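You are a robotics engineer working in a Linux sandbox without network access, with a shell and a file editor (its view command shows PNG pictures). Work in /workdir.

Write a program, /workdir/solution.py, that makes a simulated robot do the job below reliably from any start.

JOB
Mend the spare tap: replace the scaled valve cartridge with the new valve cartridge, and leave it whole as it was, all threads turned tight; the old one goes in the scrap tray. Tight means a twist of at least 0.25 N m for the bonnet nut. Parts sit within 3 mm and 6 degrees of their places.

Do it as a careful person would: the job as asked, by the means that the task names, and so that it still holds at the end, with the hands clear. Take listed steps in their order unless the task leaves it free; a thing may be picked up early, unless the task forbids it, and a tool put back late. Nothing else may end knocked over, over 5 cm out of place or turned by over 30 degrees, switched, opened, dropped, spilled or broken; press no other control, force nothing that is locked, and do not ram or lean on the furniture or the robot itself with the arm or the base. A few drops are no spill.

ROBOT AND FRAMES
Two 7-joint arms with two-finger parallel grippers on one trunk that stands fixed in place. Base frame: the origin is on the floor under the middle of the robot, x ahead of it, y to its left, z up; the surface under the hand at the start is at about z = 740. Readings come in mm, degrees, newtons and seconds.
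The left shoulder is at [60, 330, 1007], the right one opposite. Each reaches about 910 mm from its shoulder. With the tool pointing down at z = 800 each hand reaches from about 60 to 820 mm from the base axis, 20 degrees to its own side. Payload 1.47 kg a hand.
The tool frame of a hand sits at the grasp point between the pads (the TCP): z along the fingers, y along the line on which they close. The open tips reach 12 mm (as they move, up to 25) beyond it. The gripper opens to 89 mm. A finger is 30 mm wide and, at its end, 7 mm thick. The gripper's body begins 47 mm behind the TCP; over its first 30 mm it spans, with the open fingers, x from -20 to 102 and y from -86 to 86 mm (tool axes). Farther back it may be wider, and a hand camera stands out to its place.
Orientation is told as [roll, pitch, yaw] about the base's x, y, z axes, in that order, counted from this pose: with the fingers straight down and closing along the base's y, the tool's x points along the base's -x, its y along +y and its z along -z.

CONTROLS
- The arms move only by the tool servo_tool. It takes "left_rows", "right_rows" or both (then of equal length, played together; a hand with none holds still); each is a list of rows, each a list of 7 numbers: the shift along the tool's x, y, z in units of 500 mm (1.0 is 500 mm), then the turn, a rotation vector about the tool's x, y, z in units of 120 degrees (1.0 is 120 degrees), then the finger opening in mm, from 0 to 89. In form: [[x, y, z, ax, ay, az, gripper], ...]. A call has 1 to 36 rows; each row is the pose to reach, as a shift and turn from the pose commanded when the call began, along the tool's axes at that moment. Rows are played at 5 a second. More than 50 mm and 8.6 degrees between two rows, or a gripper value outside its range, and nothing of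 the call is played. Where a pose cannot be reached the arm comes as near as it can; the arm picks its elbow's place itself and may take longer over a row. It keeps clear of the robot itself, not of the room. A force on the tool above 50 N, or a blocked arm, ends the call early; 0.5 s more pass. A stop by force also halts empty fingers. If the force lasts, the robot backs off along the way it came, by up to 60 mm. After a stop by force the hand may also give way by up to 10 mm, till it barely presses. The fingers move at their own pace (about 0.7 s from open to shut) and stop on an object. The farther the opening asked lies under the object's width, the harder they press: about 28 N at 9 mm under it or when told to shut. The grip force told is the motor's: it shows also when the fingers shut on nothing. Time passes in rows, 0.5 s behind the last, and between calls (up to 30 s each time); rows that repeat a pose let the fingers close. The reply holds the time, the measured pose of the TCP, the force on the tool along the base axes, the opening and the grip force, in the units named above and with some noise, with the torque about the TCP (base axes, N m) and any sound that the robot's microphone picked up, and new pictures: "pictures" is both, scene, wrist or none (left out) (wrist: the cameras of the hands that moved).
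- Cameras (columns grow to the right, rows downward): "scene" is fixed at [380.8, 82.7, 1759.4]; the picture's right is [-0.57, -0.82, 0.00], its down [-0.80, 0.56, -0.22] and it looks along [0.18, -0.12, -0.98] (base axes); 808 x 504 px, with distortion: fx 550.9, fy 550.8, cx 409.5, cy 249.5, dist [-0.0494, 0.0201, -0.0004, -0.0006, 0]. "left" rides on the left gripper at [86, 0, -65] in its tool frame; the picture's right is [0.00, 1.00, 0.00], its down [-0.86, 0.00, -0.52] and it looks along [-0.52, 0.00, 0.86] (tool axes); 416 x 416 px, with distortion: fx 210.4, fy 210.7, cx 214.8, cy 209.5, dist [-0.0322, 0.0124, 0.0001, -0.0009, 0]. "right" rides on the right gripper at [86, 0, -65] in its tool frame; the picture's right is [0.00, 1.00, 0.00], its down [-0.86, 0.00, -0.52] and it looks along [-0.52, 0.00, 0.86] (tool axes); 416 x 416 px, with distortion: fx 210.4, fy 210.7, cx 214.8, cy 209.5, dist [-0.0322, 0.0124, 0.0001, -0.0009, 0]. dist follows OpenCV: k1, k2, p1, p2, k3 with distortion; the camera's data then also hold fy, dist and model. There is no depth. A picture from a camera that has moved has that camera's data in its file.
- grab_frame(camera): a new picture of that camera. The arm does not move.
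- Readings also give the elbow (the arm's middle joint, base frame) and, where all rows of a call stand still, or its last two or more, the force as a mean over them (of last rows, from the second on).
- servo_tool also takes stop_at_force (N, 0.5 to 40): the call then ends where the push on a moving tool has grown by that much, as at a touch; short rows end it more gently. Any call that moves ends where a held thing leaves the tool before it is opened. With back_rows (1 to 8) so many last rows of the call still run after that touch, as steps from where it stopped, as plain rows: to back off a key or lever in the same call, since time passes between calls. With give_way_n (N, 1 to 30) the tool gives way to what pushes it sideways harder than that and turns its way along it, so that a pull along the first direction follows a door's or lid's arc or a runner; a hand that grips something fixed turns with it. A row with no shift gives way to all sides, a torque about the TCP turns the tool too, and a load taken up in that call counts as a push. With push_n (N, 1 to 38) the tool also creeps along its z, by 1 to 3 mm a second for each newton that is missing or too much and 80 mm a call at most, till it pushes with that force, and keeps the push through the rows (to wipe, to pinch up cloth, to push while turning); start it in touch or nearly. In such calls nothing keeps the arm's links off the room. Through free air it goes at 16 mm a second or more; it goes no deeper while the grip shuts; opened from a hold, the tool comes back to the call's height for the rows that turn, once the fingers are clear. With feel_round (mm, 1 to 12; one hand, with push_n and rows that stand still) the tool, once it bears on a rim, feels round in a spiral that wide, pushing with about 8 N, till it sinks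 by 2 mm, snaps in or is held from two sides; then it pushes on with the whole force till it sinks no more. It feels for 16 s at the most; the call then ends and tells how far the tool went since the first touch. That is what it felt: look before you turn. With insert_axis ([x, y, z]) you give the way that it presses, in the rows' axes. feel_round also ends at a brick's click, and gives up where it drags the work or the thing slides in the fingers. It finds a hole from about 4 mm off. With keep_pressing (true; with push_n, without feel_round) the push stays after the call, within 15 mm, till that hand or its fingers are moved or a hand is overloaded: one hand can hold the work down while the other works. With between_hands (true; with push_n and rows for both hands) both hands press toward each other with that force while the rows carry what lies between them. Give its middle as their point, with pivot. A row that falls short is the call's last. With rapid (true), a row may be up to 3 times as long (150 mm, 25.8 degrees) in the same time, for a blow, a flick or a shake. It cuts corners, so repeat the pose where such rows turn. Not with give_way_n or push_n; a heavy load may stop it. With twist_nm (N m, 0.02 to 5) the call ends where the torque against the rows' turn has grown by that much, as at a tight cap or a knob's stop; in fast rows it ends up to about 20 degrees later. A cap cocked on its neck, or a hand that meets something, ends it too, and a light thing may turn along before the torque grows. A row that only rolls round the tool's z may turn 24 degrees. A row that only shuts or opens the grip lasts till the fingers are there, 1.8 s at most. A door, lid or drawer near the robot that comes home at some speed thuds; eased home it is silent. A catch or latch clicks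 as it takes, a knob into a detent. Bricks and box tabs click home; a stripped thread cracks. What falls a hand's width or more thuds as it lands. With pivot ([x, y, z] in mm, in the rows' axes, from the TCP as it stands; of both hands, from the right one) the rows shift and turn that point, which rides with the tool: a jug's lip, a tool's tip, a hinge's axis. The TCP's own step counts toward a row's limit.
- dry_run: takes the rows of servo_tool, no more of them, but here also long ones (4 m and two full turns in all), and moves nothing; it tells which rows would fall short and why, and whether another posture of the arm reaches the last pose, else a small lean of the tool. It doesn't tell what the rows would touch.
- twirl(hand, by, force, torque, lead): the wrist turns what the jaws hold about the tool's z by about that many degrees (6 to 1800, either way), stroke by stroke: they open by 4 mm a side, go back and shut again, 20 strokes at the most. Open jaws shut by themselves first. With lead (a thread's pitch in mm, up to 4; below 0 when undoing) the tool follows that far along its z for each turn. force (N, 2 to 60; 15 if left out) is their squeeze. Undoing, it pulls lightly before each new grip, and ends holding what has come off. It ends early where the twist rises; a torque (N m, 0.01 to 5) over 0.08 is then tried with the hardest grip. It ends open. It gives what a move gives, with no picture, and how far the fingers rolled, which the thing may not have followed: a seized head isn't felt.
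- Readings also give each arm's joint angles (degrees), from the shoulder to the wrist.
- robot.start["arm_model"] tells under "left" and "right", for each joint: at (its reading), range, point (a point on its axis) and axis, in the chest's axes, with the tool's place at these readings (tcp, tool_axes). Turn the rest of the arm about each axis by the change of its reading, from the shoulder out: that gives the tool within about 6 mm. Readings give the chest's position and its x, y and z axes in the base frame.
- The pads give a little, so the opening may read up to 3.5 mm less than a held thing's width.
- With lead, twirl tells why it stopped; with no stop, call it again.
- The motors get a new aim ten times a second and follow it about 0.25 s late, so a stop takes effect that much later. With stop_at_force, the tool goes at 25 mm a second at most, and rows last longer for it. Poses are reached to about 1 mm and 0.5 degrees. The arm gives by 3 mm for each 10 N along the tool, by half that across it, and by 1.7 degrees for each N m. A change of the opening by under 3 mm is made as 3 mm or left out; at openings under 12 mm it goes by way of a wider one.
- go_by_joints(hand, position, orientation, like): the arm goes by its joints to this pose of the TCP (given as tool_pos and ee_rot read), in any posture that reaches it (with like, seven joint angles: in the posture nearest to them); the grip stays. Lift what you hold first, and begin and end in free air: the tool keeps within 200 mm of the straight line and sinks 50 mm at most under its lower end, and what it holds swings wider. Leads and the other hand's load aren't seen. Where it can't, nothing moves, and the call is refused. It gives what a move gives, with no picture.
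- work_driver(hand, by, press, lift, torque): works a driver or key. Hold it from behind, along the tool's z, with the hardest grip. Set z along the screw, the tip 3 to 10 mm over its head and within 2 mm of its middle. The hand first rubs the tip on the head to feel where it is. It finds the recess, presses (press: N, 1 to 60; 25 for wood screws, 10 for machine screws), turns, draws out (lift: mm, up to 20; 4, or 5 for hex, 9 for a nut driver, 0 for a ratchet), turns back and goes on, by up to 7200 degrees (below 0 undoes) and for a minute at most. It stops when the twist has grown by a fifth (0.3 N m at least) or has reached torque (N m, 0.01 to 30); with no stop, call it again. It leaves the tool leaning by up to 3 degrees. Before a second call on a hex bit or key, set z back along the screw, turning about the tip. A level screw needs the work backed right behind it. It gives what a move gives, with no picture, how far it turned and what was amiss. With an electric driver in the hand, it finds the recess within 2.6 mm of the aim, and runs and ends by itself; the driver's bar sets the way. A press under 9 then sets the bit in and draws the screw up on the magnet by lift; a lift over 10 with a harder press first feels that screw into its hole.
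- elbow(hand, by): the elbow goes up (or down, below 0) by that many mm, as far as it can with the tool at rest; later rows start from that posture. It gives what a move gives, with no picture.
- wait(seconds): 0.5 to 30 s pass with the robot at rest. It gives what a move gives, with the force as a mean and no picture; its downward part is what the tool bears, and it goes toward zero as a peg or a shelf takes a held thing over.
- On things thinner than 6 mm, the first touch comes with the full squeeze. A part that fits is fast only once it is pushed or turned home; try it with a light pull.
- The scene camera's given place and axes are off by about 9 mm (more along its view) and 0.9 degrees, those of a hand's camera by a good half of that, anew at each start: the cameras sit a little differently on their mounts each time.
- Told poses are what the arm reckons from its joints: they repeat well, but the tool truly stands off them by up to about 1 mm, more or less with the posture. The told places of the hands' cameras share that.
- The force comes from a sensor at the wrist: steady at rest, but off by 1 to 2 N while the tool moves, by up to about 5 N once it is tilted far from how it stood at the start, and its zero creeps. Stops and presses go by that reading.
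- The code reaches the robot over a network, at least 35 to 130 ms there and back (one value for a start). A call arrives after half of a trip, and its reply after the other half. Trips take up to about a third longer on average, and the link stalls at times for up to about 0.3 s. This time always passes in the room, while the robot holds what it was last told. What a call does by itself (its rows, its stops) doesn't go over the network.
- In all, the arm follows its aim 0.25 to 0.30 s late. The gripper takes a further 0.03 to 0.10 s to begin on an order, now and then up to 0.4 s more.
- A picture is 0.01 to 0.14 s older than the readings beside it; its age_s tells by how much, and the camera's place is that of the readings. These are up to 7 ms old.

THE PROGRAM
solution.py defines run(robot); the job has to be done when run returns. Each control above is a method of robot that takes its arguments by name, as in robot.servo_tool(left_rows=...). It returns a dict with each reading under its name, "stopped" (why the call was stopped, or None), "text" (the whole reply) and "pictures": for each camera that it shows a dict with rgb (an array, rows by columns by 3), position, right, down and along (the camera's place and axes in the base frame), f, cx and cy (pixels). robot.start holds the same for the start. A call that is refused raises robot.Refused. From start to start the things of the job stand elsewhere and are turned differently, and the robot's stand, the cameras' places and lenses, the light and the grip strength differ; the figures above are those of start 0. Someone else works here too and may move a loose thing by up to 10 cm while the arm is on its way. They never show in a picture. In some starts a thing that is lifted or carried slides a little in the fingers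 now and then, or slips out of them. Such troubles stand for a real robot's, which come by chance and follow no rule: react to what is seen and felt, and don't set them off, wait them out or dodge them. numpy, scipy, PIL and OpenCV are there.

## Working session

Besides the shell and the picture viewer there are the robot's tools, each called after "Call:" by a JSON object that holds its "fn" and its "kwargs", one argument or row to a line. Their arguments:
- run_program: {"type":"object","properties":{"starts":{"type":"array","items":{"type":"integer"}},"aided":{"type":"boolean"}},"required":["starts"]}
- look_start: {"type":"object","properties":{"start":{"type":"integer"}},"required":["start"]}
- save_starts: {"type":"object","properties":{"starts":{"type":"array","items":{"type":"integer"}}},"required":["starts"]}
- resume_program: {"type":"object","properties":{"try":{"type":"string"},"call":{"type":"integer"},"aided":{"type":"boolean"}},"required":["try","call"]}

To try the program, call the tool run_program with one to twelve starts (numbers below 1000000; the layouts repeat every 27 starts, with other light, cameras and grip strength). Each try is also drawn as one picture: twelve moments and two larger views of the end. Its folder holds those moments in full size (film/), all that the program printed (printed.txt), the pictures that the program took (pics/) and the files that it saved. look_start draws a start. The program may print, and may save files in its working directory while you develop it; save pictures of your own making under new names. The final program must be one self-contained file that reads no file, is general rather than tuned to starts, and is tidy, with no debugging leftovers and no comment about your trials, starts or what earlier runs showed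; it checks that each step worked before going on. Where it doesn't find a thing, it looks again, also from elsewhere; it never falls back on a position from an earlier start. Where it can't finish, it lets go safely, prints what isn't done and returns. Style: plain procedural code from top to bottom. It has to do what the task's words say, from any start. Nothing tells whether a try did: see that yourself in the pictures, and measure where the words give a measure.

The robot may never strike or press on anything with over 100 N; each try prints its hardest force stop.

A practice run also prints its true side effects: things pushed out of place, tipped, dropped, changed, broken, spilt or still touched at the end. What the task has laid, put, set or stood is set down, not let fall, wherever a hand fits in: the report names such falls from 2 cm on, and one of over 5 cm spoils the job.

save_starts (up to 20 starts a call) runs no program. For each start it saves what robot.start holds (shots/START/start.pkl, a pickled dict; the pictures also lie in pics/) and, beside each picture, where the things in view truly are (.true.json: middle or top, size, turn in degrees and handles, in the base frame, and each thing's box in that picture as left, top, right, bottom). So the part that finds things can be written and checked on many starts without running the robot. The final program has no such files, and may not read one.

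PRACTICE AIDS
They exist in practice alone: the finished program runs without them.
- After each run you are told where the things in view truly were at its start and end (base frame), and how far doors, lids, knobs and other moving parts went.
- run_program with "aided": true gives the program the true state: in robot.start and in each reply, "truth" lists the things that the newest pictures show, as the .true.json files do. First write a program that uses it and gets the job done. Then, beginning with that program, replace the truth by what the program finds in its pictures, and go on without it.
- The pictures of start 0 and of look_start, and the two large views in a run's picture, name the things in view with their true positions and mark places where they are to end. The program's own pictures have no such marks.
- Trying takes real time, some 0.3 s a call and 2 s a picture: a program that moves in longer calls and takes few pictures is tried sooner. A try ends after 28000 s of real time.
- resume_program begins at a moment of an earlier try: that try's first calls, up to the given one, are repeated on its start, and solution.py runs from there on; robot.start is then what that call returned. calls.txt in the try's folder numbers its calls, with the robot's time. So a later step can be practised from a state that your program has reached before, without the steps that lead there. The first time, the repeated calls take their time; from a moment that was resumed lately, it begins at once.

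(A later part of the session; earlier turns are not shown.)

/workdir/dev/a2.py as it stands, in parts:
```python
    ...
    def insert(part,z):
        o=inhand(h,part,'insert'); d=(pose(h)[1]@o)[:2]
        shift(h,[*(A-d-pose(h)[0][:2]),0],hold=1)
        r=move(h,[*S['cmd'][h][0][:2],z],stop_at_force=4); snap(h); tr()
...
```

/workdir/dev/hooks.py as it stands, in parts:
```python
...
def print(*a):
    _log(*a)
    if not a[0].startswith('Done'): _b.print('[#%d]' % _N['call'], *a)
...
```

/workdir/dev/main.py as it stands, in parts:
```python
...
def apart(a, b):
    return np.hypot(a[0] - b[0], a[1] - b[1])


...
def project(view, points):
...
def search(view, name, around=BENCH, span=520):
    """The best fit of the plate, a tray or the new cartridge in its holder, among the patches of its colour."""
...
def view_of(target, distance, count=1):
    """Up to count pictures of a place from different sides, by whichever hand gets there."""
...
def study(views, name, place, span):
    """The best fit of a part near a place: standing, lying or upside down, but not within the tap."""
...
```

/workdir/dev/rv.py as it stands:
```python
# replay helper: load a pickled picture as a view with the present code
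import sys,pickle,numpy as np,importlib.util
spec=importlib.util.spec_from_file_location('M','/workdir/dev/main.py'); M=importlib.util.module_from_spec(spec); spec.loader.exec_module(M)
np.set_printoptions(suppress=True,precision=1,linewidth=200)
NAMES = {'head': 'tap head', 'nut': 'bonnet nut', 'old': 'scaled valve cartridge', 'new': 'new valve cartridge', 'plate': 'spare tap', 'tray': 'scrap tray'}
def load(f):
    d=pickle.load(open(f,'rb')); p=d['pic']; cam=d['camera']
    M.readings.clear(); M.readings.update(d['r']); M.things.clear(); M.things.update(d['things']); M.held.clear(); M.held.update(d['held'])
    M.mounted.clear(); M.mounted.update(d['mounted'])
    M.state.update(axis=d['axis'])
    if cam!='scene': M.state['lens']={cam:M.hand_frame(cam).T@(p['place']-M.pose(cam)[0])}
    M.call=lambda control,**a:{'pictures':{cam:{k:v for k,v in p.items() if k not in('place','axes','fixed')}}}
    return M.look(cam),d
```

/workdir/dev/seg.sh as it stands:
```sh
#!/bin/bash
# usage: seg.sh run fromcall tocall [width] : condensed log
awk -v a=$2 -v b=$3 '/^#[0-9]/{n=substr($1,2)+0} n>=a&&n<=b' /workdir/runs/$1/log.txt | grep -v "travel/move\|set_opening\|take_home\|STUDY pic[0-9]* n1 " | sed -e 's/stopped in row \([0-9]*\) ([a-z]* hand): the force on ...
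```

Call:
{"fn": "run_program", "kwargs": {
  "starts": [4,7,8,13,2,20],
  "aided": true
}}

```text
start 4: the program ran to its end; ended at 428 s after 235 calls; force stops 0; side effects: none; picture: runs/039_start4/film.png
truly, at the start (base frame, mm): spare tap middle [615.0, -29.0, 845.0], turned -75.0 degrees; new valve cartridge middle [594.0, -271.0, 772.0], turned 77.0 degrees; tap head middle [601.0, -2.0, 827.0], turned -75.0 degrees; scrap top [689.0, 193.0, 744.0], turned -114.0 degrees; spares tray middle [616.0, -307.0, 746.0], turned -103.0 degrees
truly, at the end (base frame, mm): spare tap middle [615.0, -29.0, 845.0], turned -75.0 degrees; new valve cartridge middle [406.0, -45.0, 768.0], turned 121.0 degrees; bonnet nut middle [460.0, -179.0, 754.0], turned -2.0 degrees; tap head middle [442.0, 4.0, 769.0], turned -76.0 degrees; scaled valve cartridge middle [687.0, 187.0, 772.0], turned -162.0 degrees; scrap top [689.0, 193.0, 744.0], turned -114.0 degrees; red tea towel middle [636.0, 426.0, 762.0], its own corners [[676.0, 408.0, 741.0], [731.0, 338.0, 784.0], [576.0, 401.0, 741.0], [636.0, 543.0, 741.0]], 21% lying open; spares tray middle [616.0, -307.0, 746.0], turned -103.0 degrees
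[#231] LOST new by head -> [-9, -199, 28] tilt 0 neighbour 61: no hand can take the new cartridge where it lies
[#231] Stopped: no hand can take the new cartridge where it lies. Not done: put the new cartridge in; screw the bonnet nut on tight; press the tap head on.

start 7: the program ran to its end; ended at 601 s after 373 calls; force stops 0; side effects: none; picture: runs/039_start7/film.png
truly, at the start (base frame, mm): spare tap middle [560.0, -165.0, 845.0], turned -91.0 degrees; new valve cartridge middle [635.0, -423.0, 772.0], turned 95.0 degrees; tap head middle [554.0, -135.0, 827.0], turned -91.0 degrees; scrap top [770.0, 70.0, 744.0], turned -83.0 degrees; scrap tray middle [770.0, 70.0, 755.0], turned -83.0 degrees; red tea towel middle [686.0, 276.0, 762.0], its own corners [[726.0, 258.0, 741.0], [781.0, 189.0, 784.0], [626.0, 251.0, 741.0], [687.0, 393.0, 741.0]], 21% lying open
truly, at the end (base frame, mm): spare tap middle [559.0, -165.0, 845.0], turned -91.0 degrees; new valve cartridge middle [553.0, -136.0, 820.0], turned -113.0 degrees; bonnet nut middle [581.0, -2.0, 754.0], turned -78.0 degrees; tap head middle [401.0, -58.0, 769.0], turned -90.0 degrees; scaled valve cartridge middle [768.0, 64.0, 772.0], turned -88.0 degrees; scrap top [770.0, 70.0, 744.0], turned -83.0 degrees; spares tray middle [666.0, -451.0, 746.0], turned -85.0 degrees; red tea towel middle [686.0, 276.0, 762.0], its own corners [[726.0, 258.0, 741.0], [781.0, 189.0, 784.0], [626.0, 251.0, 741.0], [687.0, 393.0, 741.0]], 21% lying open
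[#200] OK new by nut -> [-82, 35, 28] tilt 0 neighbour 52, 83 s
[#251] OK new by head -> [198, -29, 12] tilt 90 neighbour 300, 103 s
[#282] OK , 53 s
[#322] Setback: the right hand fell short of its goal.
[#327] Setback: the right hand fell short of its goal.
[#332] Setback: the right hand fell short of its goal.
[#337] Setback: the right hand fell short of its goal.
[#342] Setback: the right hand fell short of its goal.
[#347] Setback: the right hand fell short of its goal.
[#352] Setback: the right hand fell short of its goal.
[#357] Setback: the right hand fell short of its goal.
[#357] LOST : it went wrong too often
[#357] Stopped: it went wrong too often. Not done: screw the bonnet nut on tight; press the tap head on.
[#363] While withdrawing: the right hand fell short of its goal.
[#368] While withdrawing: the right hand fell short of its goal.
[#373] While withdrawing: the right hand fell short of its goal.

start 8: the program ran to its end; ended at 1079 s after 546 calls; force stops 0; side effects: none; picture: runs/039_start8/film.png
truly, at the start (base frame, mm): spare tap middle [644.0, -148.0, 845.0], turned -106.0 degrees; new valve cartridge middle [697.0, -380.0, 772.0], turned 84.0 degrees; tap head middle [646.0, -118.0, 827.0], turned -106.0 degrees; scrap top [729.0, 77.0, 744.0], turned -114.0 degrees
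truly, at the end (base frame, mm): spare tap middle [644.0, -148.0, 845.0], turned -106.0 degrees; new valve cartridge middle [646.0, -118.0, 820.0], turned 116.0 degrees; bonnet nut middle [494.0, 9.0, 759.0], turned 11.0 degrees; tap head middle [456.0, -22.0, 769.0], turned -74.0 degrees; scaled valve cartridge middle [707.0, 87.0, 772.0], turned 161.0 degrees; scrap top [729.0, 77.0, 744.0], turned -114.0 degrees; spares tray middle [723.0, -413.0, 746.0], turned -96.0 degrees; red tea towel middle [736.0, 326.0, 762.0], its own corners [[776.0, 308.0, 741.0], [831.0, 239.0, 784.0], [676.0, 301.0, 741.0], [737.0, 443.0, 741.0]], 21% lying open
[#210] OK new by nut -> [39, -329, 13] tilt 90 neighbour 145, 119 s
[#271] OK new by head -> [-88, -87, 13] tilt 90 neighbour 102, 129 s
[#322] OK new by nut -> [155, -277, 13] tilt 90 neighbour 115, 114 s
[#415] OK nut by head -> [-27, -187, 19] tilt 90 neighbour 46, 126 s
[#481] OK nut by head -> [-24, -348, 14] tilt 0 neighbour 160, 137 s
[#543] LOST nut by head -> [-80, -180, 19] tilt 90 neighbour 49: the bonnet nut was not found
[#543] Stopped: the bonnet nut was not found. Not done: screw the bonnet nut on tight; press the tap head on.

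start 13: the program ran to its end; ended at 612 s after 320 calls; force stops 0; side effects: none; picture: runs/039_start13/film.png
truly, at the start (base frame, mm): spare tap middle [602.0, -74.0, 845.0], turned -95.0 degrees; new valve cartridge middle [677.0, -303.0, 772.0], turned 89.0 degrees; tap head middle [598.0, -44.0, 827.0], turned -95.0 degrees; scrap top [676.0, 165.0, 744.0], turned -65.0 degrees; scrap tray middle [676.0, 165.0, 755.0], turned -65.0 degrees; spares tray middle [706.0, -334.0, 746.0], turned -91.0 degrees
truly, at the end (base frame, mm): spare tap middle [602.0, -74.0, 845.0], turned -95.0 degrees; new valve cartridge middle [520.0, -28.0, 753.0], turned 15.0 degrees; bonnet nut middle [501.0, 101.0, 754.0], turned -81.0 degrees; tap head middle [475.0, -246.0, 769.0], turned -104.0 degrees; scaled valve cartridge middle [674.0, 163.0, 772.0], turned 133.0 degrees; scrap top [676.0, 165.0, 744.0], turned -65.0 degrees; red tea towel middle [736.0, 376.0, 762.0], its own corners [[776.0, 358.0, 741.0], [831.0, 289.0, 784.0], [676.0, 351.0, 741.0], [736.0, 493.0, 741.0]], 21% lying open; spares tray middle [706.0, -334.0, 746.0], turned -91.0 degrees
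[#210] OK new by head -> [-134, -208, 13] tilt 90 neighbour 99, 125 s
[#259] OK , 106 s
[#316] Setback: the tap head slipped out of the fingers.
[#317] LOST new by nut -> [-8, -79, 13] tilt 90 neighbour 84: no hand can take the new cartridge where it lies
[#317] Stopped: no hand can take the new cartridge where it lies. Not done: put the new cartridge in; screw the bonnet nut on tight; press the tap head on.

start 2: the program ran to its end; ended at 898 s after 464 calls; force stops 0; side effects: none; picture: runs/039_start2/film.png
truly, at the start (base frame, mm): spare tap middle [703.0, -281.0, 845.0], turned -133.0 degrees; new valve cartridge middle [649.0, -518.0, 772.0], turned 88.0 degrees; tap head middle [719.0, -254.0, 827.0], turned -133.0 degrees; scrap top [747.0, -22.0, 744.0], turned -91.0 degrees; scrap tray middle [747.0, -22.0, 755.0], turned -91.0 degrees; red tea towel middle [686.0, 176.0, 762.0], its own corners [[726.0, 158.0, 741.0], [781.0, 89.0, 784.0], [626.0, 151.0, 741.0], [687.0, 293.0, 741.0]], 21% lying open; spares tray middle [678.0, -549.0, 746.0], turned -92.0 degrees
truly, at the end (base frame, mm): spare tap middle [703.0, -281.0, 845.0], turned -133.0 degrees; new valve cartridge middle [550.0, -164.0, 753.0], turned 28.0 degrees; bonnet nut middle [460.0, -140.0, 754.0], turned -118.0 degrees; tap head middle [580.0, -140.0, 769.0], turned -133.0 degrees; scaled valve cartridge middle [744.0, -26.0, 772.0], turned -64.0 degrees; scrap top [747.0, -22.0, 744.0], turned -91.0 degrees; spares tray middle [678.0, -548.0, 746.0], turned -92.0 degrees; red tea towel middle [686.0, 176.0, 762.0], its own corners [[726.0, 158.0, 741.0], [781.0, 89.0, 784.0], [626.0, 151.0, 741.0], [687.0, 293.0, 741.0]], 21% lying open
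[#236] OK new by nut -> [83, -388, 13] tilt 90 neighbour 123, 180 s
[#298] OK new by head -> [-45, -194, 13] tilt 90 neighbour 62, 128 s
[#319] Setback: the new cartridge is not where it was.
[#331] Setback: the new cartridge is not where it was.
[#343] Setback: the new cartridge is not where it was.
[#355] Setback: the new cartridge is not where it was.
[#395] Setback: the new cartridge is not where it was.
[#407] Setback: the new cartridge is not where it was.
[#449] Setback: the new cartridge is not where it was.
[#461] Setback: the new cartridge is not where it was.
[#461] LOST new by nut -> [53, -184, 13] tilt 90 neighbour 38: it went wrong too often
[#461] Stopped: it went wrong too often. Not done: put the new cartridge in; screw the bonnet nut on tight; press the tap head on.

start 20: the program ran to its end; ended at 1353 s after 696 calls; force stops 0; side effects: none; picture: runs/039_start20/film.png
truly, at the start (base frame, mm): spare tap middle [601.0, 73.0, 845.0], turned -92.0 degrees; new valve cartridge middle [634.0, -224.0, 772.0], turned 78.0 degrees; tap head middle [596.0, 103.0, 827.0], turned -92.0 degrees; scrap top [617.0, 268.0, 744.0], turned -78.0 degrees
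truly, at the end (base frame, mm): spare tap middle [601.0, 73.0, 845.0], turned -92.0 degrees; new valve cartridge middle [596.0, 103.0, 820.0], turned 99.0 degrees; bonnet nut middle [596.0, 103.0, 822.0], turned 4.0 degrees; tap head middle [596.0, 103.0, 827.0], turned -43.0 degrees; scaled valve cartridge middle [615.0, 267.0, 772.0], turned 175.0 degrees; scrap top [617.0, 268.0, 744.0], turned -78.0 degrees; red tea towel middle [686.0, 476.0, 762.0], its own corners [[726.0, 458.0, 741.0], [781.0, 389.0, 784.0], [626.0, 451.0, 741.0], [686.0, 593.0, 741.0]], 21% lying open; scrap tray middle [617.0, 268.0, 755.0], turned -78.0 degrees; spares tray middle [657.0, -260.0, 746.0], turned -102.0 degrees
[#208] OK new by nut -> [187, -67, 13] tilt 90 neighbour 148, 108 s
[#259] OK new by nut -> [73, -311, 13] tilt 90 neighbour 123, 110 s
[#308] OK new by head -> [-108, -176, 13] tilt 90 neighbour 94, 98 s
[#391] OK nut by head -> [-220, -259, 20] tilt 90 neighbour 224, 109 s
[#422] Setback: the fingers missed the bonnet nut.
[#480] OK nut by head -> [-128, -147, 14] tilt 180 neighbour 121, 200 s
[#544] OK nut by head -> [45, -166, 20] tilt 90 neighbour 59, 136 s
[#659] OK head plate -> [-32, -59, 45] tilt 0 neighbour 67, 91 s
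```

```bash
cd /workdir; awk '/^#[0-9]/{n=substr($1,2)+0} n>=305&&n<=326' runs/039_start7/log.txt | cut -c1-420
```

```text
#305 t539 r press_home/lower/nudge 553.3 -134.9 872.0 | 0.0 -0.2 -90.5 |F 0.1 -0.5 0.7 |M 0.1 0.04 0.0 |w 0.0 21.9  stopped in row 3 (right hand): the force on the tool changed by as much as was asked; the commanded pose now lies on the row's line, as far along as the tool got
#306 t540 r press_home/yield_sideways/nudge 553.3 -134.9 872.0 | 0.1 -0.2 -90.5 |F -0.6 -0.7 5.0 |M 0.08 0.04 0.0 |w 0.0 23.0  
#307 t541 r press_home/yield_sideways/nudge 553.6 -134.8 871.9 | 0.1 -0.2 -90.5 |F -1.2 -0.8 9.0 |M 0.07 0.09 0.02 |w 0.0 22.0  
#308 t542 r press_home/yield_sideways/nudge 553.5 -134.8 871.9 | 0.3 -0.1 -90.5 |F -0.5 -0.5 12.3 |M 0.06 0.06 0.01 |w 0.0 21.8  
#309 t543 r put_on/press_home/nudge 553.2 -134.8 872.0 | 0.2 -0.2 -90.5 |F 0.8 -0.3 4.1 |M 0.11 0.03 0.01 |w 0.0 22.4  
#310 t544 r put_on/leave_tap/nudge 553.1 -135.4 929.0 | 0.0 -0.2 -90.6 |F 0.0 -0.6 0.3 |M 0.12 -0.01 0.0 |w 0.0 21.2  
#311 t545 r put_on/leave_tap/move 438.7 -94.1 929.0 | 0.2 -0.2 -90.6 |F 0.1 -0.6 0.5 |M 0.11 0.02 0.0 |w 0.0 21.6  
Done: put the new cartridge in.
#312 t547 r fetch/pick/set_opening 438.7 -94.0 928.9 | 0.0 0.0 -90.6 |F 0.1 -0.7 0.3 |M 0.12 0.02 0.0 |w 55.1 0.0  
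#313 t548 r pick/travel/move 538.7 -28.3 862.9 | 0.0 0.1 -90.7 |F 0.0 -0.6 0.4 |M 0.11 0.0 0.01 |w 55.1 0.1  J38 73 -45 24 -136 -89 112 right hand out of reach, approached as far as the arm can: row 4 (row 4: the arm is stretched; short by 17.0 mm and 0.0 degrees)
#314 t549 r pick/travel/move 539.8 -28.3 863.2 | 0.2 0.2 -90.6 |F 0.0 -0.4 0.4 |M 0.07 0.0 0.0 |w 55.1 0.0  J38 73 -46 24 -136 -89 112 right hand out of reach, approached as far as the arm can: row 1 (row 1: the arm is stretched; short by 27.0 mm and 0.0 degrees)
#315 t550 r pick/travel/move 540.0 -27.4 862.8 | 0.3 0.3 -90.6 |F 0.2 -0.5 0.1 |M 0.08 0.02 0.01 |w 55.1 0.0  J40 72 -48 26 -134 -88 111 right hand out of reach, approached as far as the arm can: row 1 (row 1: the arm is stretched; short by 27.0 mm and 0.0 degrees)
#316 t551 r pick/travel/move 540.7 -27.7 862.2 | 0.4 0.3 -90.6 |F 0.1 -0.4 0.2 |M 0.08 0.01 0.0 |w 55.1 0.1  J39 73 -49 25 -133 -89 111 right hand out of reach, approached as far as the arm can: row 1 (row 1: the arm is stretched; short by 26.0 mm and 0.0 degrees)
#317 t552 r pick/travel/move 541.3 -26.8 861.6 | 0.5 0.4 -90.6 |F 0.3 -0.6 0.3 |M 0.12 0.03 0.0 |w 55.1 0.0  J39 73 -50 24 -132 -89 111 right hand out of reach, approached as far as the arm can: row 1 (row 1: the arm is stretched; short by 26.0 mm and 1.0 degrees)
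Setback the right hand fell short of its goal
#318 t553 r pick/travel/move 541.8 -26.9 861.3 | 0.6 0.4 -90.6 |F -0.1 -0.4 0.3 |M 0.08 -0.01 0.0 |w 55.1 0.0  J39 73 -51 25 -131 -89 110 right hand out of reach, approached as far as the arm can: row 1 (row 1: the arm is stretched; short by 25.0 mm and 1.0 degrees)
#319 t554 r pick/travel/move 541.7 -26.8 861.3 | 0.5 0.4 -90.6 |F 0.0 -0.5 0.3 |M 0.09 0.0 0.0 |w 55.1 0.0  J39 73 -51 25 -131 -89 110 right hand out of reach, approached as far as the arm can: row 1 (row 1: the arm is stretched; short by 25.0 mm and 1.0 degrees)
#320 t555 r pick/travel/move 542.6 -27.1 860.5 | 0.7 0.5 -90.6 |F 0.0 -0.6 0.1 |M 0.1 0.0 0.0 |w 55.1 0.0  J39 73 -51 25 -131 -89 110 right hand out of reach, approached as far as the arm can: row 1 (row 1: the arm is stretched; short by 25.0 mm and 1.0 degrees)
#321 t556 r pick/travel/move 542.3 -27.0 859.4 | 0.6 0.5 -90.6 |F -0.1 -0.2 0.3 |M 0.04 -0.01 0.0 |w 55.1 0.1  J39 73 -51 25 -131 -89 110 right hand out of reach, approached as far as the arm can: row 1 (row 1: the arm is stretched; short by 25.0 mm and 1.0 degrees)
#322 t556 r pick/travel/move 542.8 -27.0 859.4 | 0.7 0.5 -90.6 |F 0.0 -0.3 0.2 |M 0.06 0.0 0.0 |w 55.1 0.1  J40 73 -52 26 -130 -88 110 right hand out of reach, approached as far as the arm can: row 1 (row 1: the arm is stretched; short by 25.0 mm and 1.0 degrees)
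Setback: the right hand fell short of its goal.
#323 t557 r pick/travel/move 543.9 -27.2 859.3 | 0.9 0.6 -90.6 |F -0.1 -0.5 0.2 |M 0.09 -0.02 0.0 |w 55.1 0.0  J40 73 -52 25 -129 -88 110 right hand out of reach, approached as far as the arm can: row 1 (row 1: the arm is stretched; short by 24.0 mm and 1.0 degrees)
#324 t558 r pick/travel/move 543.8 -27.1 859.2 | 0.8 0.6 -90.6 |F 0.0 -0.4 0.3 |M 0.07 0.0 0.0 |w 55.1 0.0  J40 73 -52 25 -129 -88 110 right hand out of reach, approached as far as the arm can: row 1 (row 1: the arm is stretched; short by 25.0 mm and 1.0 degrees)
#325 t559 r pick/travel/move 543.8 -27.1 859.2 | 0.8 0.6 -90.6 |F 0.0 -0.6 0.3 |M 0.1 0.0 0.0 |w 55.1 0.0  J40 73 -52 25 -129 -88 110 right hand out of reach, approached as far as the arm can: row 1 (row 1: the arm is stretched; short by 25.0 mm and 1.0 degrees)
#326 t560 r pick/travel/move 543.8 -27.1 859.2 | 0.8 0.6 -90.6 |F -0.2 -0.5 0.2 |M 0.08 -0.03 0.0 |w 55.1 0.0  J40 73 -52 25 -129 -88 110 right hand out of reach, approached as far as the arm can: row 1 (row 1: the arm is stretched; short by 25.0 mm and 1.0 degrees)
```

```bash
cd /workdir; dev/seg.sh 039_start4 195 235 160; echo; dev/seg.sh 039_start13 275 320 160; echo; dev/seg.sh 039_start2 300 335 160; echo;  dev/seg.sh 039_start8 485 545 160 | grep -v "^#"
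```

```text
#195 t353 r pick/lower/nudge 421.8 120.3 765.6 | 0.0 0.2 -75.1 |F -0.1 0.0 -0.4 |w 53.2 0.1  
   FIT pic28 bwr/pick/recheck nut 1.57 [420.5 121.6 754.6] up 1.0 head -147 err [-0.5  0.6  0.6] tt 0 yaw -63.0
#198 t355 r bwr/pick/nudge 421.4 120.4 835.9 | 0.0 0.1 -75.1 |F 0.1 0.0 -1.4 |w 38.7 27.3  
#200 t365 r set_down/lower/nudge 322.2 -0.8 765.9 | 0.0 0.0 -45.1 |F 0.3 -0.2 -0.7 |w 38.7 27.7  STOP
#201 t366 r set_down/lower/nudge 322.2 -0.7 765.9 | 0.0 0.0 -45.1 |F 0.4 0.0 -0.7 |w 38.7 28.4  STOP
#203 t369 r park/set_down/nudge 321.7 -1.4 835.4 | 0.1 0.0 -45.1 |F 0.3 0.3 -0.4 |w 53.2 0.1  
   FIT pic29 park/set_down/recheck nut 1.56 [321.6  -0.9 754.6] up 1.0 head -153 err [-0.4 -0.9  0.6] tt 0 yaw -32.0
   FIT pic29 park/set_down/recheck nut 1.39 [321.9  -1.3 754.6] up -1.0 head 27 err [-0.1 -1.3  0.6] tt 0 yaw -32.0
   FIT pic30 bwr/pick/recheck nut 1.52 [321.2  -1.3 754.6] up 1.0 head -153 err [-0.8 -1.3  0.6] tt 0 yaw -32.0
   FIT pic30 bwr/pick/recheck nut 1.34 [321.7  -1.7 754.6] up -1.0 head 27 err [-0.3 -1.7  0.6] tt 0 yaw -32.0
#208 t373 r bwr/pick/move 321.6 -1.5 835.7 | 0.0 0.0 -74.7 |F 0.4 0.1 -0.4 |w 53.2 0.0  
#209 t379 r pick/lower/nudge 321.2 -1.3 766.7 | 0.0 0.0 -74.7 |F 0.4 0.0 -0.4 |w 53.2 0.0  
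   FIT pic31 bwr/pick/recheck nut 1.58 [321.3  -0.4 754.6] up 1.0 head -153 err [-0.7 -0.4  0.6] tt 0 yaw -32.0
#212 t382 r bwr/pick/nudge 321.1 -0.6 837.0 | 0.0 0.0 -74.7 |F 0.1 -0.1 -1.7 |w 39.2 28.0  
#214 t390 r set_down/lower/nudge 440.1 -121.0 767.1 | -0.1 -0.1 -44.9 |F 0.3 -0.4 -0.1 |w 39.2 27.8  STOP
#215 t392 r set_down/lower/nudge 440.3 -120.9 767.1 | -0.1 -0.1 -44.9 |F 0.3 -0.4 -0.7 |w 39.2 27.6  STOP
#217 t394 r park/set_down/nudge 439.9 -120.7 837.1 | -0.1 -0.2 -44.9 |F 0.5 0.1 -0.6 |w 53.7 0.0  
   FIT pic32 park/set_down/recheck nut 1.48 [ 440.3 -121.5  754.6] up 1.0 head -123 err [ 0.3 -1.5  0.6] tt 0 yaw -2.0
   FIT pic32 park/set_down/recheck nut 1.32 [ 440.5 -122.1  754.6] up -1.0 head 57 err [ 0.5 -2.1  0.6] tt 0 yaw -2.0
   FIT pic33 bwr/pick/recheck nut 1.51 [ 439.9 -121.5  754.6] up 1.0 head -123 err [-0.1 -1.5  0.6] tt 0 yaw -2.0
   FIT pic33 bwr/pick/recheck nut 1.34 [ 439.9 -122.2  754.6] up -1.0 head 57 err [-0.1 -2.2  0.6] tt 0 yaw -2.0
#221 t396 r bwr/pick/move 440.6 -121.4 836.3 | -0.1 -0.1 -60.2 |F 0.2 -0.5 -0.4 |w 53.7 0.0  
#222 t403 r pick/lower/nudge 440.5 -121.1 765.9 | -0.1 0.0 -60.1 |F 0.3 0.2 -0.1 |w 53.7 0.1  
   FIT pic34 bwr/pick/recheck nut 1.56 [ 440.4 -121.1  754.6] up 1.0 head -123 err [ 0.4 -1.1  0.6] tt 0 yaw -2.0
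#225 t406 r bwr/pick/nudge 439.7 -121.4 835.6 | -0.2 0.0 -60.1 |F 0.0 -0.1 -1.5 |w 40.0 27.3  
#227 t414 r set_down/lower/nudge 460.5 -180.0 765.9 | 0.3 -0.2 -60.0 |F 0.5 0.0 0.0 |w 40.0 27.3  STOP
#228 t415 r set_down/lower/nudge 460.3 -180.0 765.9 | 0.3 -0.2 -60.0 |F -0.1 0.1 -0.1 |w 40.0 27.6  STOP
#230 t417 r park/set_down/nudge 459.8 -179.7 835.4 | 0.3 -0.2 -60.1 |F 0.2 -0.1 -0.5 |w 55.2 0.1  
   FIT pic35 park/set_down/recheck nut 1.56 [ 460.1 -179.9  754.6] up 1.0 head -130 err [ 0.1 -0.9  0.6] tt 0 yaw -2.0
   FIT pic35 park/set_down/recheck nut 1.38 [ 460.5 -180.2  754.6] up -1.0 head 50 err [ 0.5 -1.2  0.6] tt 0 yaw -2.0
LOST new by head -> [-9, -199, 28] tilt 0 neighbour 61: no hand can take the new cartridge where it lies
Stopped: no hand can take the new cartridge where it lies. Not done: put the new cartridge in; screw the bonnet nut on tight; press the tap head on.
#232 t419 r let_go/nudge 460.7 -179.9 850.6 | 0.3 -0.2 -60.0 |F 0.4 0.0 -0.2 |w 55.2 0.0  

   STUDY pic42 n2 new 1.47 [519.2 -28.3 752.5] up 0.0 head -75 err [-0.8 -0.3 -0.5] tt 90 yaw 15.0
   FIT pic42 fetch/locate head 1.21 [440.3  -2.5 769.1] up 1.0 head 175 err [ 0.3 -1.5  0.1] tt 0 yaw -95.0
   STUDY pic42 n2 new 1.47 [519.2 -28.3 752.5] up 0.0 head -75 err [-0.8 -0.3 -0.5] tt 90 yaw 15.0
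   FIT pic43 bwr/pick/recheck head 1.16 [438.7  -1.2 769.1] up 1.0 head 175 err [-1.3 -0.2  0.1] tt 0 yaw -95.0
#286 t547 r bwr/pick/move 438.3 -1.0 848.9 | 0.3 -0.1 -94.5 |F 0.0 -0.2 0.6 |w 65.6 0.0  
#287 t554 r pick/lower/nudge 438.4 -1.6 778.7 | 0.3 -0.1 -94.5 |F -0.2 -0.5 0.7 |w 65.6 0.0  
   FIT pic44 bwr/pick/recheck head 1.63 [439.8  -2.6 769.1] up 1.0 head 175 err [-0.2 -1.6  0.1] tt 0 yaw -95.0
#290 t557 r bwr/pick/nudge 437.7 -0.2 849.1 | 0.1 -0.2 -94.5 |F -0.1 -0.1 0.3 |w 50.8 28.0  
#292 t565 r set_down/lower/nudge 421.1 -59.1 778.9 | 0.2 -0.2 -94.5 |F 0.1 -0.5 0.9 |w 50.8 27.9  STOP
#293 t566 r set_down/lower/nudge 421.2 -59.0 778.9 | 0.2 -0.2 -94.5 |F -0.4 -0.5 1.2 |w 50.8 28.4  STOP
#295 t568 r park/set_down/nudge 420.0 -59.7 849.0 | 0.0 0.2 -94.6 |F 0.1 -0.5 0.6 |w 66.0 0.0  
   FIT pic45 park/set_down/recheck head 1.24 [420.  -58.7 769. ] up 1.0 head -94 err [-1.   0.3  0. ] tt 0 yaw -95.0
   FIT pic46 bwr/pick/recheck head 1.23 [420.1 -58.5 769. ] up 1.0 head -94 err [-0.9  0.5  0. ] tt 0 yaw -95.0
#298 t569 r bwr/pick/move 420.8 -58.7 849.0 | 0.0 0.1 -94.5 |F 0.1 -0.3 0.9 |w 66.0 0.0  
#299 t576 r pick/lower/nudge 421.1 -58.9 778.9 | -0.1 -0.3 -94.5 |F -0.3 -0.1 1.0 |w 66.0 0.0  
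   FIT pic47 bwr/pick/recheck head 1.65 [421.2 -60.4 769. ] up 1.0 head -94 err [ 0.2 -1.4  0. ] tt 0 yaw -95.0
#302 t579 r bwr/pick/nudge 420.5 -58.5 849.5 | -0.1 -0.3 -94.6 |F -0.1 -0.4 0.4 |w 50.8 27.3  
#304 t587 r set_down/lower/nudge 440.6 -119.0 779.2 | 0.0 0.1 -94.8 |F -0.3 -0.4 1.3 |w 50.8 27.7  STOP
#305 t588 r set_down/lower/nudge 440.5 -119.0 779.2 | 0.0 0.1 -94.8 |F -0.2 -0.4 1.3 |w 50.8 27.7  STOP
#307 t590 r park/set_down/nudge 440.2 -118.8 849.9 | 0.1 0.1 -94.9 |F -0.1 -0.2 0.8 |w 66.0 0.1  
   FIT pic48 park/set_down/recheck head 1.27 [ 439.5 -119.1  769.2] up 1.0 head -109 err [-1.5 -0.1  0.2] tt 0 yaw -95.0
   FIT pic49 bwr/pick/recheck head 1.26 [ 439.4 -118.8  769.2] up 1.0 head -109 err [-1.6  0.2  0.2] tt 0 yaw -95.0
#310 t591 r bwr/pick/move 439.4 -118.6 848.3 | 0.0 0.1 -94.8 |F 0.1 -0.4 0.8 |w 66.0 0.1  
#311 t598 r pick/lower/nudge 440.2 -119.1 778.9 | 0.0 0.1 -94.8 |F -0.3 -0.6 0.6 |w 66.0 0.0  
   FIT pic50 bwr/pick/recheck head 1.62 [ 440.7 -120.2  769.2] up 1.0 head -109 err [-0.3 -1.2  0.2] tt 0 yaw -95.0
#314 t601 r bwr/pick/nudge 439.0 -119.2 849.1 | 0.0 0.1 -94.9 |F -0.3 -0.4 0.3 |w 50.8 27.7  
#316 t603 r set_down/lower/nudge 481.2 -239.2 848.5 | 0.0 0.1 -94.9 |F -0.1 -0.5 0.7 |w 0.0 16.3  stopped in row 1 (right hand): the held thing left the tool
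Setback: the tap head slipped out of the fingers.
LOST new by nut -> [-8, -79, 13] tilt 90 neighbour 84: no hand can take the new cartridge where it lies
Stopped: no hand can take the new cartridge where it lies. Not done: put the new cartridge in; screw the bonnet nut on tight; press the tap head on.

#300 t567 r fetch/pick/move 499.0 -378.6 858.7 | 0.0 0.1 -133.4 |F -0.3 0.4 0.2 |w 39.7 0.1  
#301 t574 r pick/lower/nudge 499.0 -379.0 789.6 | 0.0 0.1 -133.4 |F 0.1 0.5 0.4 |w 39.7 0.1  
   FIT pic54 fetch/pick/recheck new 1.52 [ 499.8 -379.1  768.1] up 1.0 head -174 err [-0.2  0.9  0.1] tt 0 yaw -15.0
#304 t576 r fetch/pick/nudge 499.4 -378.6 859.7 | 0.0 -0.1 -133.2 |F -0.1 0.4 -0.4 |w 24.8 28.4  
#306 t580 r  474.6 -104.5 874.9 | -0.1 -0.1 -133.2 |F -0.1 0.5 0.2 |w 0.0 22.8  
Setback the new cartridge slipped out of the fingers
   STUDY pic57 n2 new 1.17 [ 550.9 -163.5  752.5] up 0.0 head -62 err [ 0.9  0.5 -0.5] tt 90 yaw 28.0
   FIT pic57 fetch/locate head 1.69 [ 580.3 -139.2  769.2] up 1.0 head -22 err [0.3 0.8 0.2] tt 0 yaw -133.0
   STUDY pic57 n2 new 1.17 [ 550.9 -163.5  752.5] up 0.0 head -62 err [ 0.9  0.5 -0.5] tt 90 yaw 28.0
   FIT pic58 bwr/pick/recheck new 0.72 [ 549.7 -163.3  752.5] up 0.0 head -61 err [-0.3  0.7 -0.5] tt 90 yaw 28.0
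Setback: the new cartridge is not where it was.
#320 t607 r let_go/nudge 543.2 -167.4 850.3 | 0.3 0.1 -151.9 |F -0.2 0.3 0.1 |w 70.7 0.0  
   STUDY pic61 n2 new 1.21 [ 549.8 -164.1  752.5] up 0.0 head -62 err [-0.2 -0.1 -0.5] tt 90 yaw 28.0
   FIT pic61 fetch/locate head 1.68 [ 579.5 -139.   769.2] up 1.0 head -22 err [-0.5  1.   0.2] tt 0 yaw -133.0
   STUDY pic61 n2 new 1.21 [ 549.8 -164.1  752.5] up 0.0 head -62 err [-0.2 -0.1 -0.5] tt 90 yaw 28.0
   FIT pic62 bwr/pick/recheck new 0.74 [ 549.1 -163.8  752.5] up 0.0 head -62 err [-0.9  0.2 -0.5] tt 90 yaw 28.0
Setback: the new cartridge is not where it was.
#332 t631 r let_go/nudge 541.9 -168.9 849.8 | -0.1 -0.2 -152.1 |F -0.2 0.3 0.2 |w 70.7 0.2  

Setback the bonnet nut slipped out of the fingers
   STUDY pic92 n2 nut 1.13 [494.    8.4 760. ] up 0.0 head 101 err [-0.  -0.6  1. ] tt 90 yaw 11.0
   STUDY pic94 n2 nut 0.61 [479.3  -0.2 760. ] up 0.0 head 127 err [-14.7  -9.2   1. ] tt 90 yaw 11.0
   STUDY pic96 n2 nut 0.38 [456.6 -11.8 760. ] up 0.0 head -68 err [-37.4 -20.8   1. ] tt 90 yaw 11.0
   STUDY pic98 n2 nut 0.53 [672.   51.8 760. ] up 0.0 head 66 err [178.   42.8   1. ] tt 90 yaw 11.0
   STUDY pic102 n2 nut 0.41 [ 693.2 -380.3  754.5] up -1.0 head 0 err [ 199.2 -389.3   -4.5] tt 90 yaw 11.0
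LOST nut by head -> [-80, -180, 19] tilt 90 neighbour 49: the bonnet nut was not found
Stopped: the bonnet nut was not found. Not done: screw the bonnet nut on tight; press the tap head on.
```

```bash
cd /workdir; grep " r .* J" runs/039_start7/log.txt | sed -e 's/|F[^J]*J/J/' | cut -c1-140 | head -60; python3 - <<'E'
import re,glob
for f in sorted(glob.glob('runs/0[23]*/log.txt')):
    first=None;n=0;tot=0;worst=0
    for l in open(f):
        m=re.search(r' J(-?\d+) (-?\d+) (-?\d+) (-?\d+) (-?\d+) (-?\d+) (-?\d+)',l)
        if m:
            j=list(map(int,m.groups())); tot+=1
            if j[5]<0 or abs(j[4])>90:
                n+=1; first=first or l.split()[0]
    if n: print(f[5:-8],n,'of',tot,'first',first)
E
```

```text
#2 t6 r survey/take_home_posture 550.0 -450.5 1089.7 | 0.2 -0.1 60.0 J-11 5 -2 90 0 84 105 
#8 t20 r visit_tap/travel/move 468.6 -189.8 974.3 | 0.5 0.0 -150.8 J8 -7 10 123 0 63 -10 
#9 t23 r visit_tap/travel/move 436.7 -84.6 931.6 | -0.1 0.2 -91.0 J17 -1 15 124 0 56 -56 
#27 t47 r set_down/travel/move 400.0 -59.7 849.8 | -0.2 0.1 -90.7 J19 3 18 133 -1 42 -49 
#34 t59 r visit_tap/travel/move 438.6 -94.0 929.8 | 0.0 -0.4 -90.8 J15 -2 16 125 0 56 -57 
#103 t175 r set_down/travel/move 580.9 -0.4 836.1 | 0.1 0.0 -90.8 J16 37 20 88 -14 56 -48 
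#110 t188 r visit_tap/travel/move 439.8 -92.5 931.5 | 0.0 -0.1 -91.0 J9 -1 22 125 0 56 -57 
#131 t216 r set_down/travel/move 481.1 0.3 859.6 | -0.3 0.1 -120.6 J18 20 21 110 -9 50 -14 
#138 t230 r rest/travel/move 514.3 -365.2 1090.1 | 0.1 0.4 -120.6 J-6 -4 2 101 0 82 -64 
#139 t235 r rest/travel/move 544.9 -435.8 1089.6 | 0.1 0.1 89.7 J-10 3 -1 92 0 84 78 
#140 t236 r rest/travel/move 549.6 -450.4 1090.8 | 0.1 0.1 60.3 J-10 5 -3 90 0 84 105 
#141 t237 r travel/rest/take_home_posture 550.5 -450.3 1089.8 | 0.1 0.1 59.9 J-10 5 -3 90 0 84 106 
#161 t280 r pick/travel/move 609.1 -426.5 928.4 | -0.1 -0.2 -150.5 J-17 18 8 99 -3 62 -37 
#162 t282 r pick/travel/move 631.5 -417.0 862.9 | 0.0 0.1 -90.2 J-22 27 16 98 -9 55 -92 
#164 t283 r pick/travel/move 634.7 -424.2 863.1 | 0.1 -0.3 -90.8 J-22 28 15 97 -9 55 -92 
#171 t295 r travel/move 679.7 -228.7 1030.0 | 0.0 0.2 -90.3 J-2 34 20 60 -11 86 -75 
#172 t297 r travel/move 584.9 -33.6 886.2 | 0.2 0.1 -90.8 J10 31 23 90 -13 61 -51 
#175 t302 r rest/travel/move 518.4 -291.7 1091.5 | 0.2 0.1 -90.7 J-11 -3 15 100 1 82 -85 
#176 t307 r rest/travel/move 541.5 -403.4 1089.5 | 0.4 -0.2 119.8 J-16 2 8 94 0 84 51 
#177 t309 r rest/travel/move 550.3 -450.1 1090.6 | -0.2 0.0 59.9 J-17 5 4 90 0 84 106 
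#178 t310 r overviews/rest/take_home_posture 550.3 -450.3 1089.4 | -0.1 0.0 60.1 J-17 5 4 90 0 84 106 
#181 t315 r view_of/travel/move 495.5 -250.0 1090.5 | 0.2 0.0 60.0 J-6 -7 15 104 1 82 128 
#182 t319 r view_of/travel/move 574.6 -67.6 905.1 | 0.1 0.1 -151.3 J6 25 24 96 -11 61 6 
#183 t320 r view_of/travel/move 581.4 -49.4 888.1 | 0.0 0.0 -136.6 J7 30 26 92 -14 60 -5 
#185 t324 r view_of/travel/move 592.3 -48.3 886.7 | -0.2 0.1 -16.7 J-7 39 47 88 -30 66 -117 
#188 t329 r pick/travel/move 587.7 -54.2 859.1 | 0.0 0.3 -90.5 J1 34 32 93 -20 58 -49 
#195 t341 r set_down/travel/move 480.0 -0.7 859.8 | -0.1 0.0 -120.5 J9 22 31 110 -14 51 -11 
#201 t352 r pick/travel/move 480.4 0.8 858.4 | 0.0 0.1 -90.5 J4 23 37 110 -17 51 -39 
#208 t363 r travel/move 431.7 -44.1 900.2 | 0.0 0.1 -90.6 J-3 5 41 123 -4 52 -48 
#209 t364 r travel/move 382.9 -86.1 864.1 | 0.1 -0.2 -90.6 J-3 -4 40 139 4 44 -55 
#212 t371 r rest/travel/move 502.6 -346.0 1024.7 | -0.1 -0.4 119.8 J-35 -7 30 114 4 72 54 
#213 t374 r rest/travel/move 550.7 -449.9 1090.9 | 0.2 0.2 60.1 J-38 6 26 89 -3 84 108 
#214 t375 r overviews/rest/take_home_posture 550.4 -450.0 1090.1 | 0.2 0.2 60.2 J-15 5 1 89 0 84 106 
#217 t382 r view_of/travel/move 512.2 -327.3 872.0 | -0.1 -0.1 -164.4 J-9 4 9 128 0 47 -14 
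#219 t383 r view_of/travel/move 465.9 -372.5 871.7 | -0.2 0.0 -164.6 J-12 -3 6 138 0 45 -22 
#220 t388 r view_of/travel/move 519.7 -319.9 872.1 | 0.0 0.2 75.5 J-6 5 8 127 -1 47 106 
#222 t392 r view_of/travel/move 673.3 -435.9 1010.8 | 0.1 0.2 156.5 J-16 31 10 67 -5 81 16 
#225 t398 r pick/travel/move 526.1 -324.0 841.0 | 0.3 -30.1 55.3 J-15 5 8 137 52 33 74 
#231 t414 r set_down/travel/move 433.0 -342.8 829.6 | -0.8 60.1 113.4 J14 7 12 148 -75 65 153 
#237 t425 r pick/travel/move 591.7 -507.4 858.8 | 0.3 59.8 113.3 J-4 20 0 124 -91 50 137 
#238 t430 r pick/travel/move 486.1 -405.4 858.6 | 0.2 18.2 -138.8 J-33 20 13 110 -163 -41 106 
#239 t432 r pick/travel/move 439.8 -360.0 859.5 | 0.2 0.0 -90.3 J7 19 -15 111 -173 -50 79 
#246 t444 r set_down/travel/move 440.7 -399.8 858.4 | 0.0 0.2 -90.6 J14 22 -32 110 -164 -51 65 
#258 t466 r travel/move 420.8 -107.7 877.2 | 0.0 0.2 -90.6 J53 27 -29 99 -164 -57 108 
#259 t467 r travel/move 545.4 -44.2 877.1 | 0.2 0.1 -90.6 J36 68 -31 27 -150 -87 112 right hand out of reach, approached as far as the arm c
#260 t468 r travel/move 545.3 -44.2 876.9 | 0.2 0.1 -90.6 J36 68 -31 27 -150 -87 112 right hand out of reach, approached as far as the arm c
#261 t469 r travel/move 545.3 -44.2 877.0 | 0.2 0.1 -90.6 J36 68 -31 27 -150 -87 112 right hand out of reach, approached as far as the arm c
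#262 t470 r travel/move 545.3 -44.2 876.9 | 0.2 0.1 -90.6 J36 68 -31 27 -150 -87 112 right hand out of reach, approached as far as the arm c
#263 t470 r travel/move 545.3 -44.2 876.9 | 0.2 0.1 -90.6 J36 68 -31 27 -150 -87 112 right hand out of reach, approached as far as the arm c
#264 t473 r set_down/travel/move 479.2 -1.6 858.8 | 0.1 -0.2 -120.7 J56 56 -42 61 -144 -74 139 
#270 t485 r pick/travel/move 479.4 -0.7 858.9 | -0.1 -0.3 -90.5 J55 55 -39 60 -147 -74 110 
#277 t497 r set_down/travel/move 480.0 -1.0 858.7 | -0.1 -0.2 -120.6 J57 57 -45 60 -142 -75 137 
#283 t508 r pick/travel/move 478.8 -1.1 859.1 | 0.1 0.2 -90.4 J56 55 -41 61 -145 -73 109 
#290 t519 r visit_tap/travel/move 437.0 -93.7 929.5 | 0.0 -0.1 -90.4 J62 32 -45 89 -155 -68 102 
#313 t548 r pick/travel/move 538.7 -28.3 862.9 | 0.0 0.1 -90.7 J38 73 -45 24 -136 -89 112 right hand out of reach, approached as far as the 
#314 t549 r pick/travel/move 539.8 -28.3 863.2 | 0.2 0.2 -90.6 J38 73 -46 24 -136 -89 112 right hand out of reach, approached as far as the 
#315 t550 r pick/travel/move 540.0 -27.4 862.8 | 0.3 0.3 -90.6 J40 72 -48 26 -134 -88 111 right hand out of reach, approached as far as the 
#316 t551 r pick/travel/move 540.7 -27.7 862.2 | 0.4 0.3 -90.6 J39 73 -49 25 -133 -89 111 right hand out of reach, approached as far as the 
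#317 t552 r pick/travel/move 541.3 -26.8 861.6 | 0.5 0.4 -90.6 J39 73 -50 24 -132 -89 111 right hand out of reach, approached as far as the 
#318 t553 r pick/travel/move 541.8 -26.9 861.3 | 0.6 0.4 -90.6 J39 73 -51 25 -131 -89 110 right hand out of reach, approached as far as the 
025_start5 1 of 29 first #140
039_start7 76 of 123 first #237
```

```bash
cd /workdir; dev/seg.sh 039_start4 150 194 160 | grep -v "^#" | tail -12; cat > dev/t9.py <<'E'
import glob,sys,re; sys.path.insert(0,'dev')
from rv import *
from collections import defaultdict
R=defaultdict(list)
for run in sorted(glob.glob('runs/03[29]_*')):
    fs=sorted(glob.glob(run+'/*sightings-view_of.pkl'))
    for a,b in list(zip(fs,fs[1:])):
        if int(b.split('/')[-1][:3])!=int(a.split('/')[-1][:3])+1: continue
        va,da=load(a); vb,db=load(b)
        if np.linalg.norm(va['place']-vb['place'])<30: continue
        T=db['truth']
        for y in M.PARTS:
            t=T.get(NAMES[y])
            if not t or y in db['mounted'] or t['centre'][2]<700 or t['centre'][2]>800: continue
            c=np.array(t['centre'],float)
            if max(np.linalg.norm(v['place']-c) for v in (va,vb))>300: continue
            if any(np.abs(M.project(v,c)-208).max()>130 for v in (va,vb)): continue
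            for x in M.PARTS:
                if x==y or len(R[x,y])>=14: continue
                tx=T.get(NAMES[x])
                s,m,F=M.study([va,vb],x,c,25)
                if tx and M.apart(m,tx['centre'])<25: continue
                R[x,y].append(round(s,2))
for k in sorted(R): print('looking for %s at the %s:'%k, sorted(R[k])[-6:], len(R[k]))
E
time python3 dev/t9.py
```

```text
Setback the new cartridge slipped out of the fingers
   STUDY pic22 n2 new 1.53 [405.1 -44.9 768. ] up 1.0 head 0 err [-0.9  0.1  0. ] tt 0 yaw 121.0
   FIT pic22 fetch/locate head 1.75 [440.9   3.4 769.1] up 1.0 head -75 err [-1.1 -0.6  0.1] tt 0 yaw -76.0
   STUDY pic22 n2 new 1.53 [405.1 -44.9 768. ] up 1.0 head 0 err [-0.9  0.1  0. ] tt 0 yaw 121.0
   FIT pic23 fetch/pick/recheck new 1.45 [439.7  -3.4 768. ] up 1.0 head 0 err [33.7 41.6  0. ] tt 0 yaw 121.0
   FIT pic24 bwr/pick/recheck nut 1.51 [480.6 119.5 754.6] up 1.0 head -120 err [-0.4 -1.5  0.6] tt 0 yaw -63.0
   FIT pic24 bwr/pick/recheck nut 1.34 [480.5 118.9 754.6] up -1.0 head 60 err [-0.5 -2.1  0.6] tt 0 yaw -63.0
   FIT pic25 bwr/pick/recheck nut 1.60 [480.6 120.3 754.6] up 1.0 head -120 err [-0.4 -0.7  0.6] tt 0 yaw -63.0
   FIT pic26 park/set_down/recheck nut 1.53 [421.1 119.4 754.6] up 1.0 head -147 err [ 0.1 -1.6  0.6] tt 0 yaw -63.0
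   FIT pic26 park/set_down/recheck nut 1.38 [421.1 119.3 754.6] up -1.0 head 33 err [ 0.1 -1.7  0.6] tt 0 yaw -63.0
   FIT pic27 bwr/pick/recheck nut 1.53 [421.2 119.5 754.6] up 1.0 head -147 err [ 0.2 -1.5  0.6] tt 0 yaw -63.0
   FIT pic27 bwr/pick/recheck nut 1.35 [421.5 119.5 754.6] up -1.0 head 33 err [ 0.5 -1.5  0.6] tt 0 yaw -63.0
looking for head at the new: [0.67, 0.67, 0.68, 0.7, 0.74, 0.96] 14
looking for head at the nut: [0.42, 0.44, 0.45, 0.46, 0.6, 0.71] 14
looking for head at the old: [0.35, 0.37, 0.38, 0.46, 0.49, 0.6] 7
looking for new at the head: [0.57, 0.59, 0.81, 0.82, 0.82, 0.88] 14
looking for new at the nut: [0.7, 0.71, 0.72, 0.74, 0.76, 0.88] 14
looking for new at the old: [0.69, 0.7, 0.7, 0.71, 0.73, 0.73] 7
looking for nut at the head: [0.45, 0.46, 0.46, 0.49, 0.49, 0.51] 14
looking for nut at the new: [0.48, 0.48, 0.49, 0.53, 0.55, 0.56] 14
looking for nut at the old: [0.33, 0.33, 0.39, 0.41, 0.42, 0.53] 7
looking for old at the head: [0.6, 0.61, 0.65, 0.66, 0.7, 0.71] 14
looking for old at the new: [0.64, 0.64, 0.64, 0.66, 0.68, 0.68] 14
looking for old at the nut: [0.61, 0.65, 0.67, 0.71, 0.76, 0.82] 14
real	1m27.002s
user	1m21.252s
sys	0m0.901s
```

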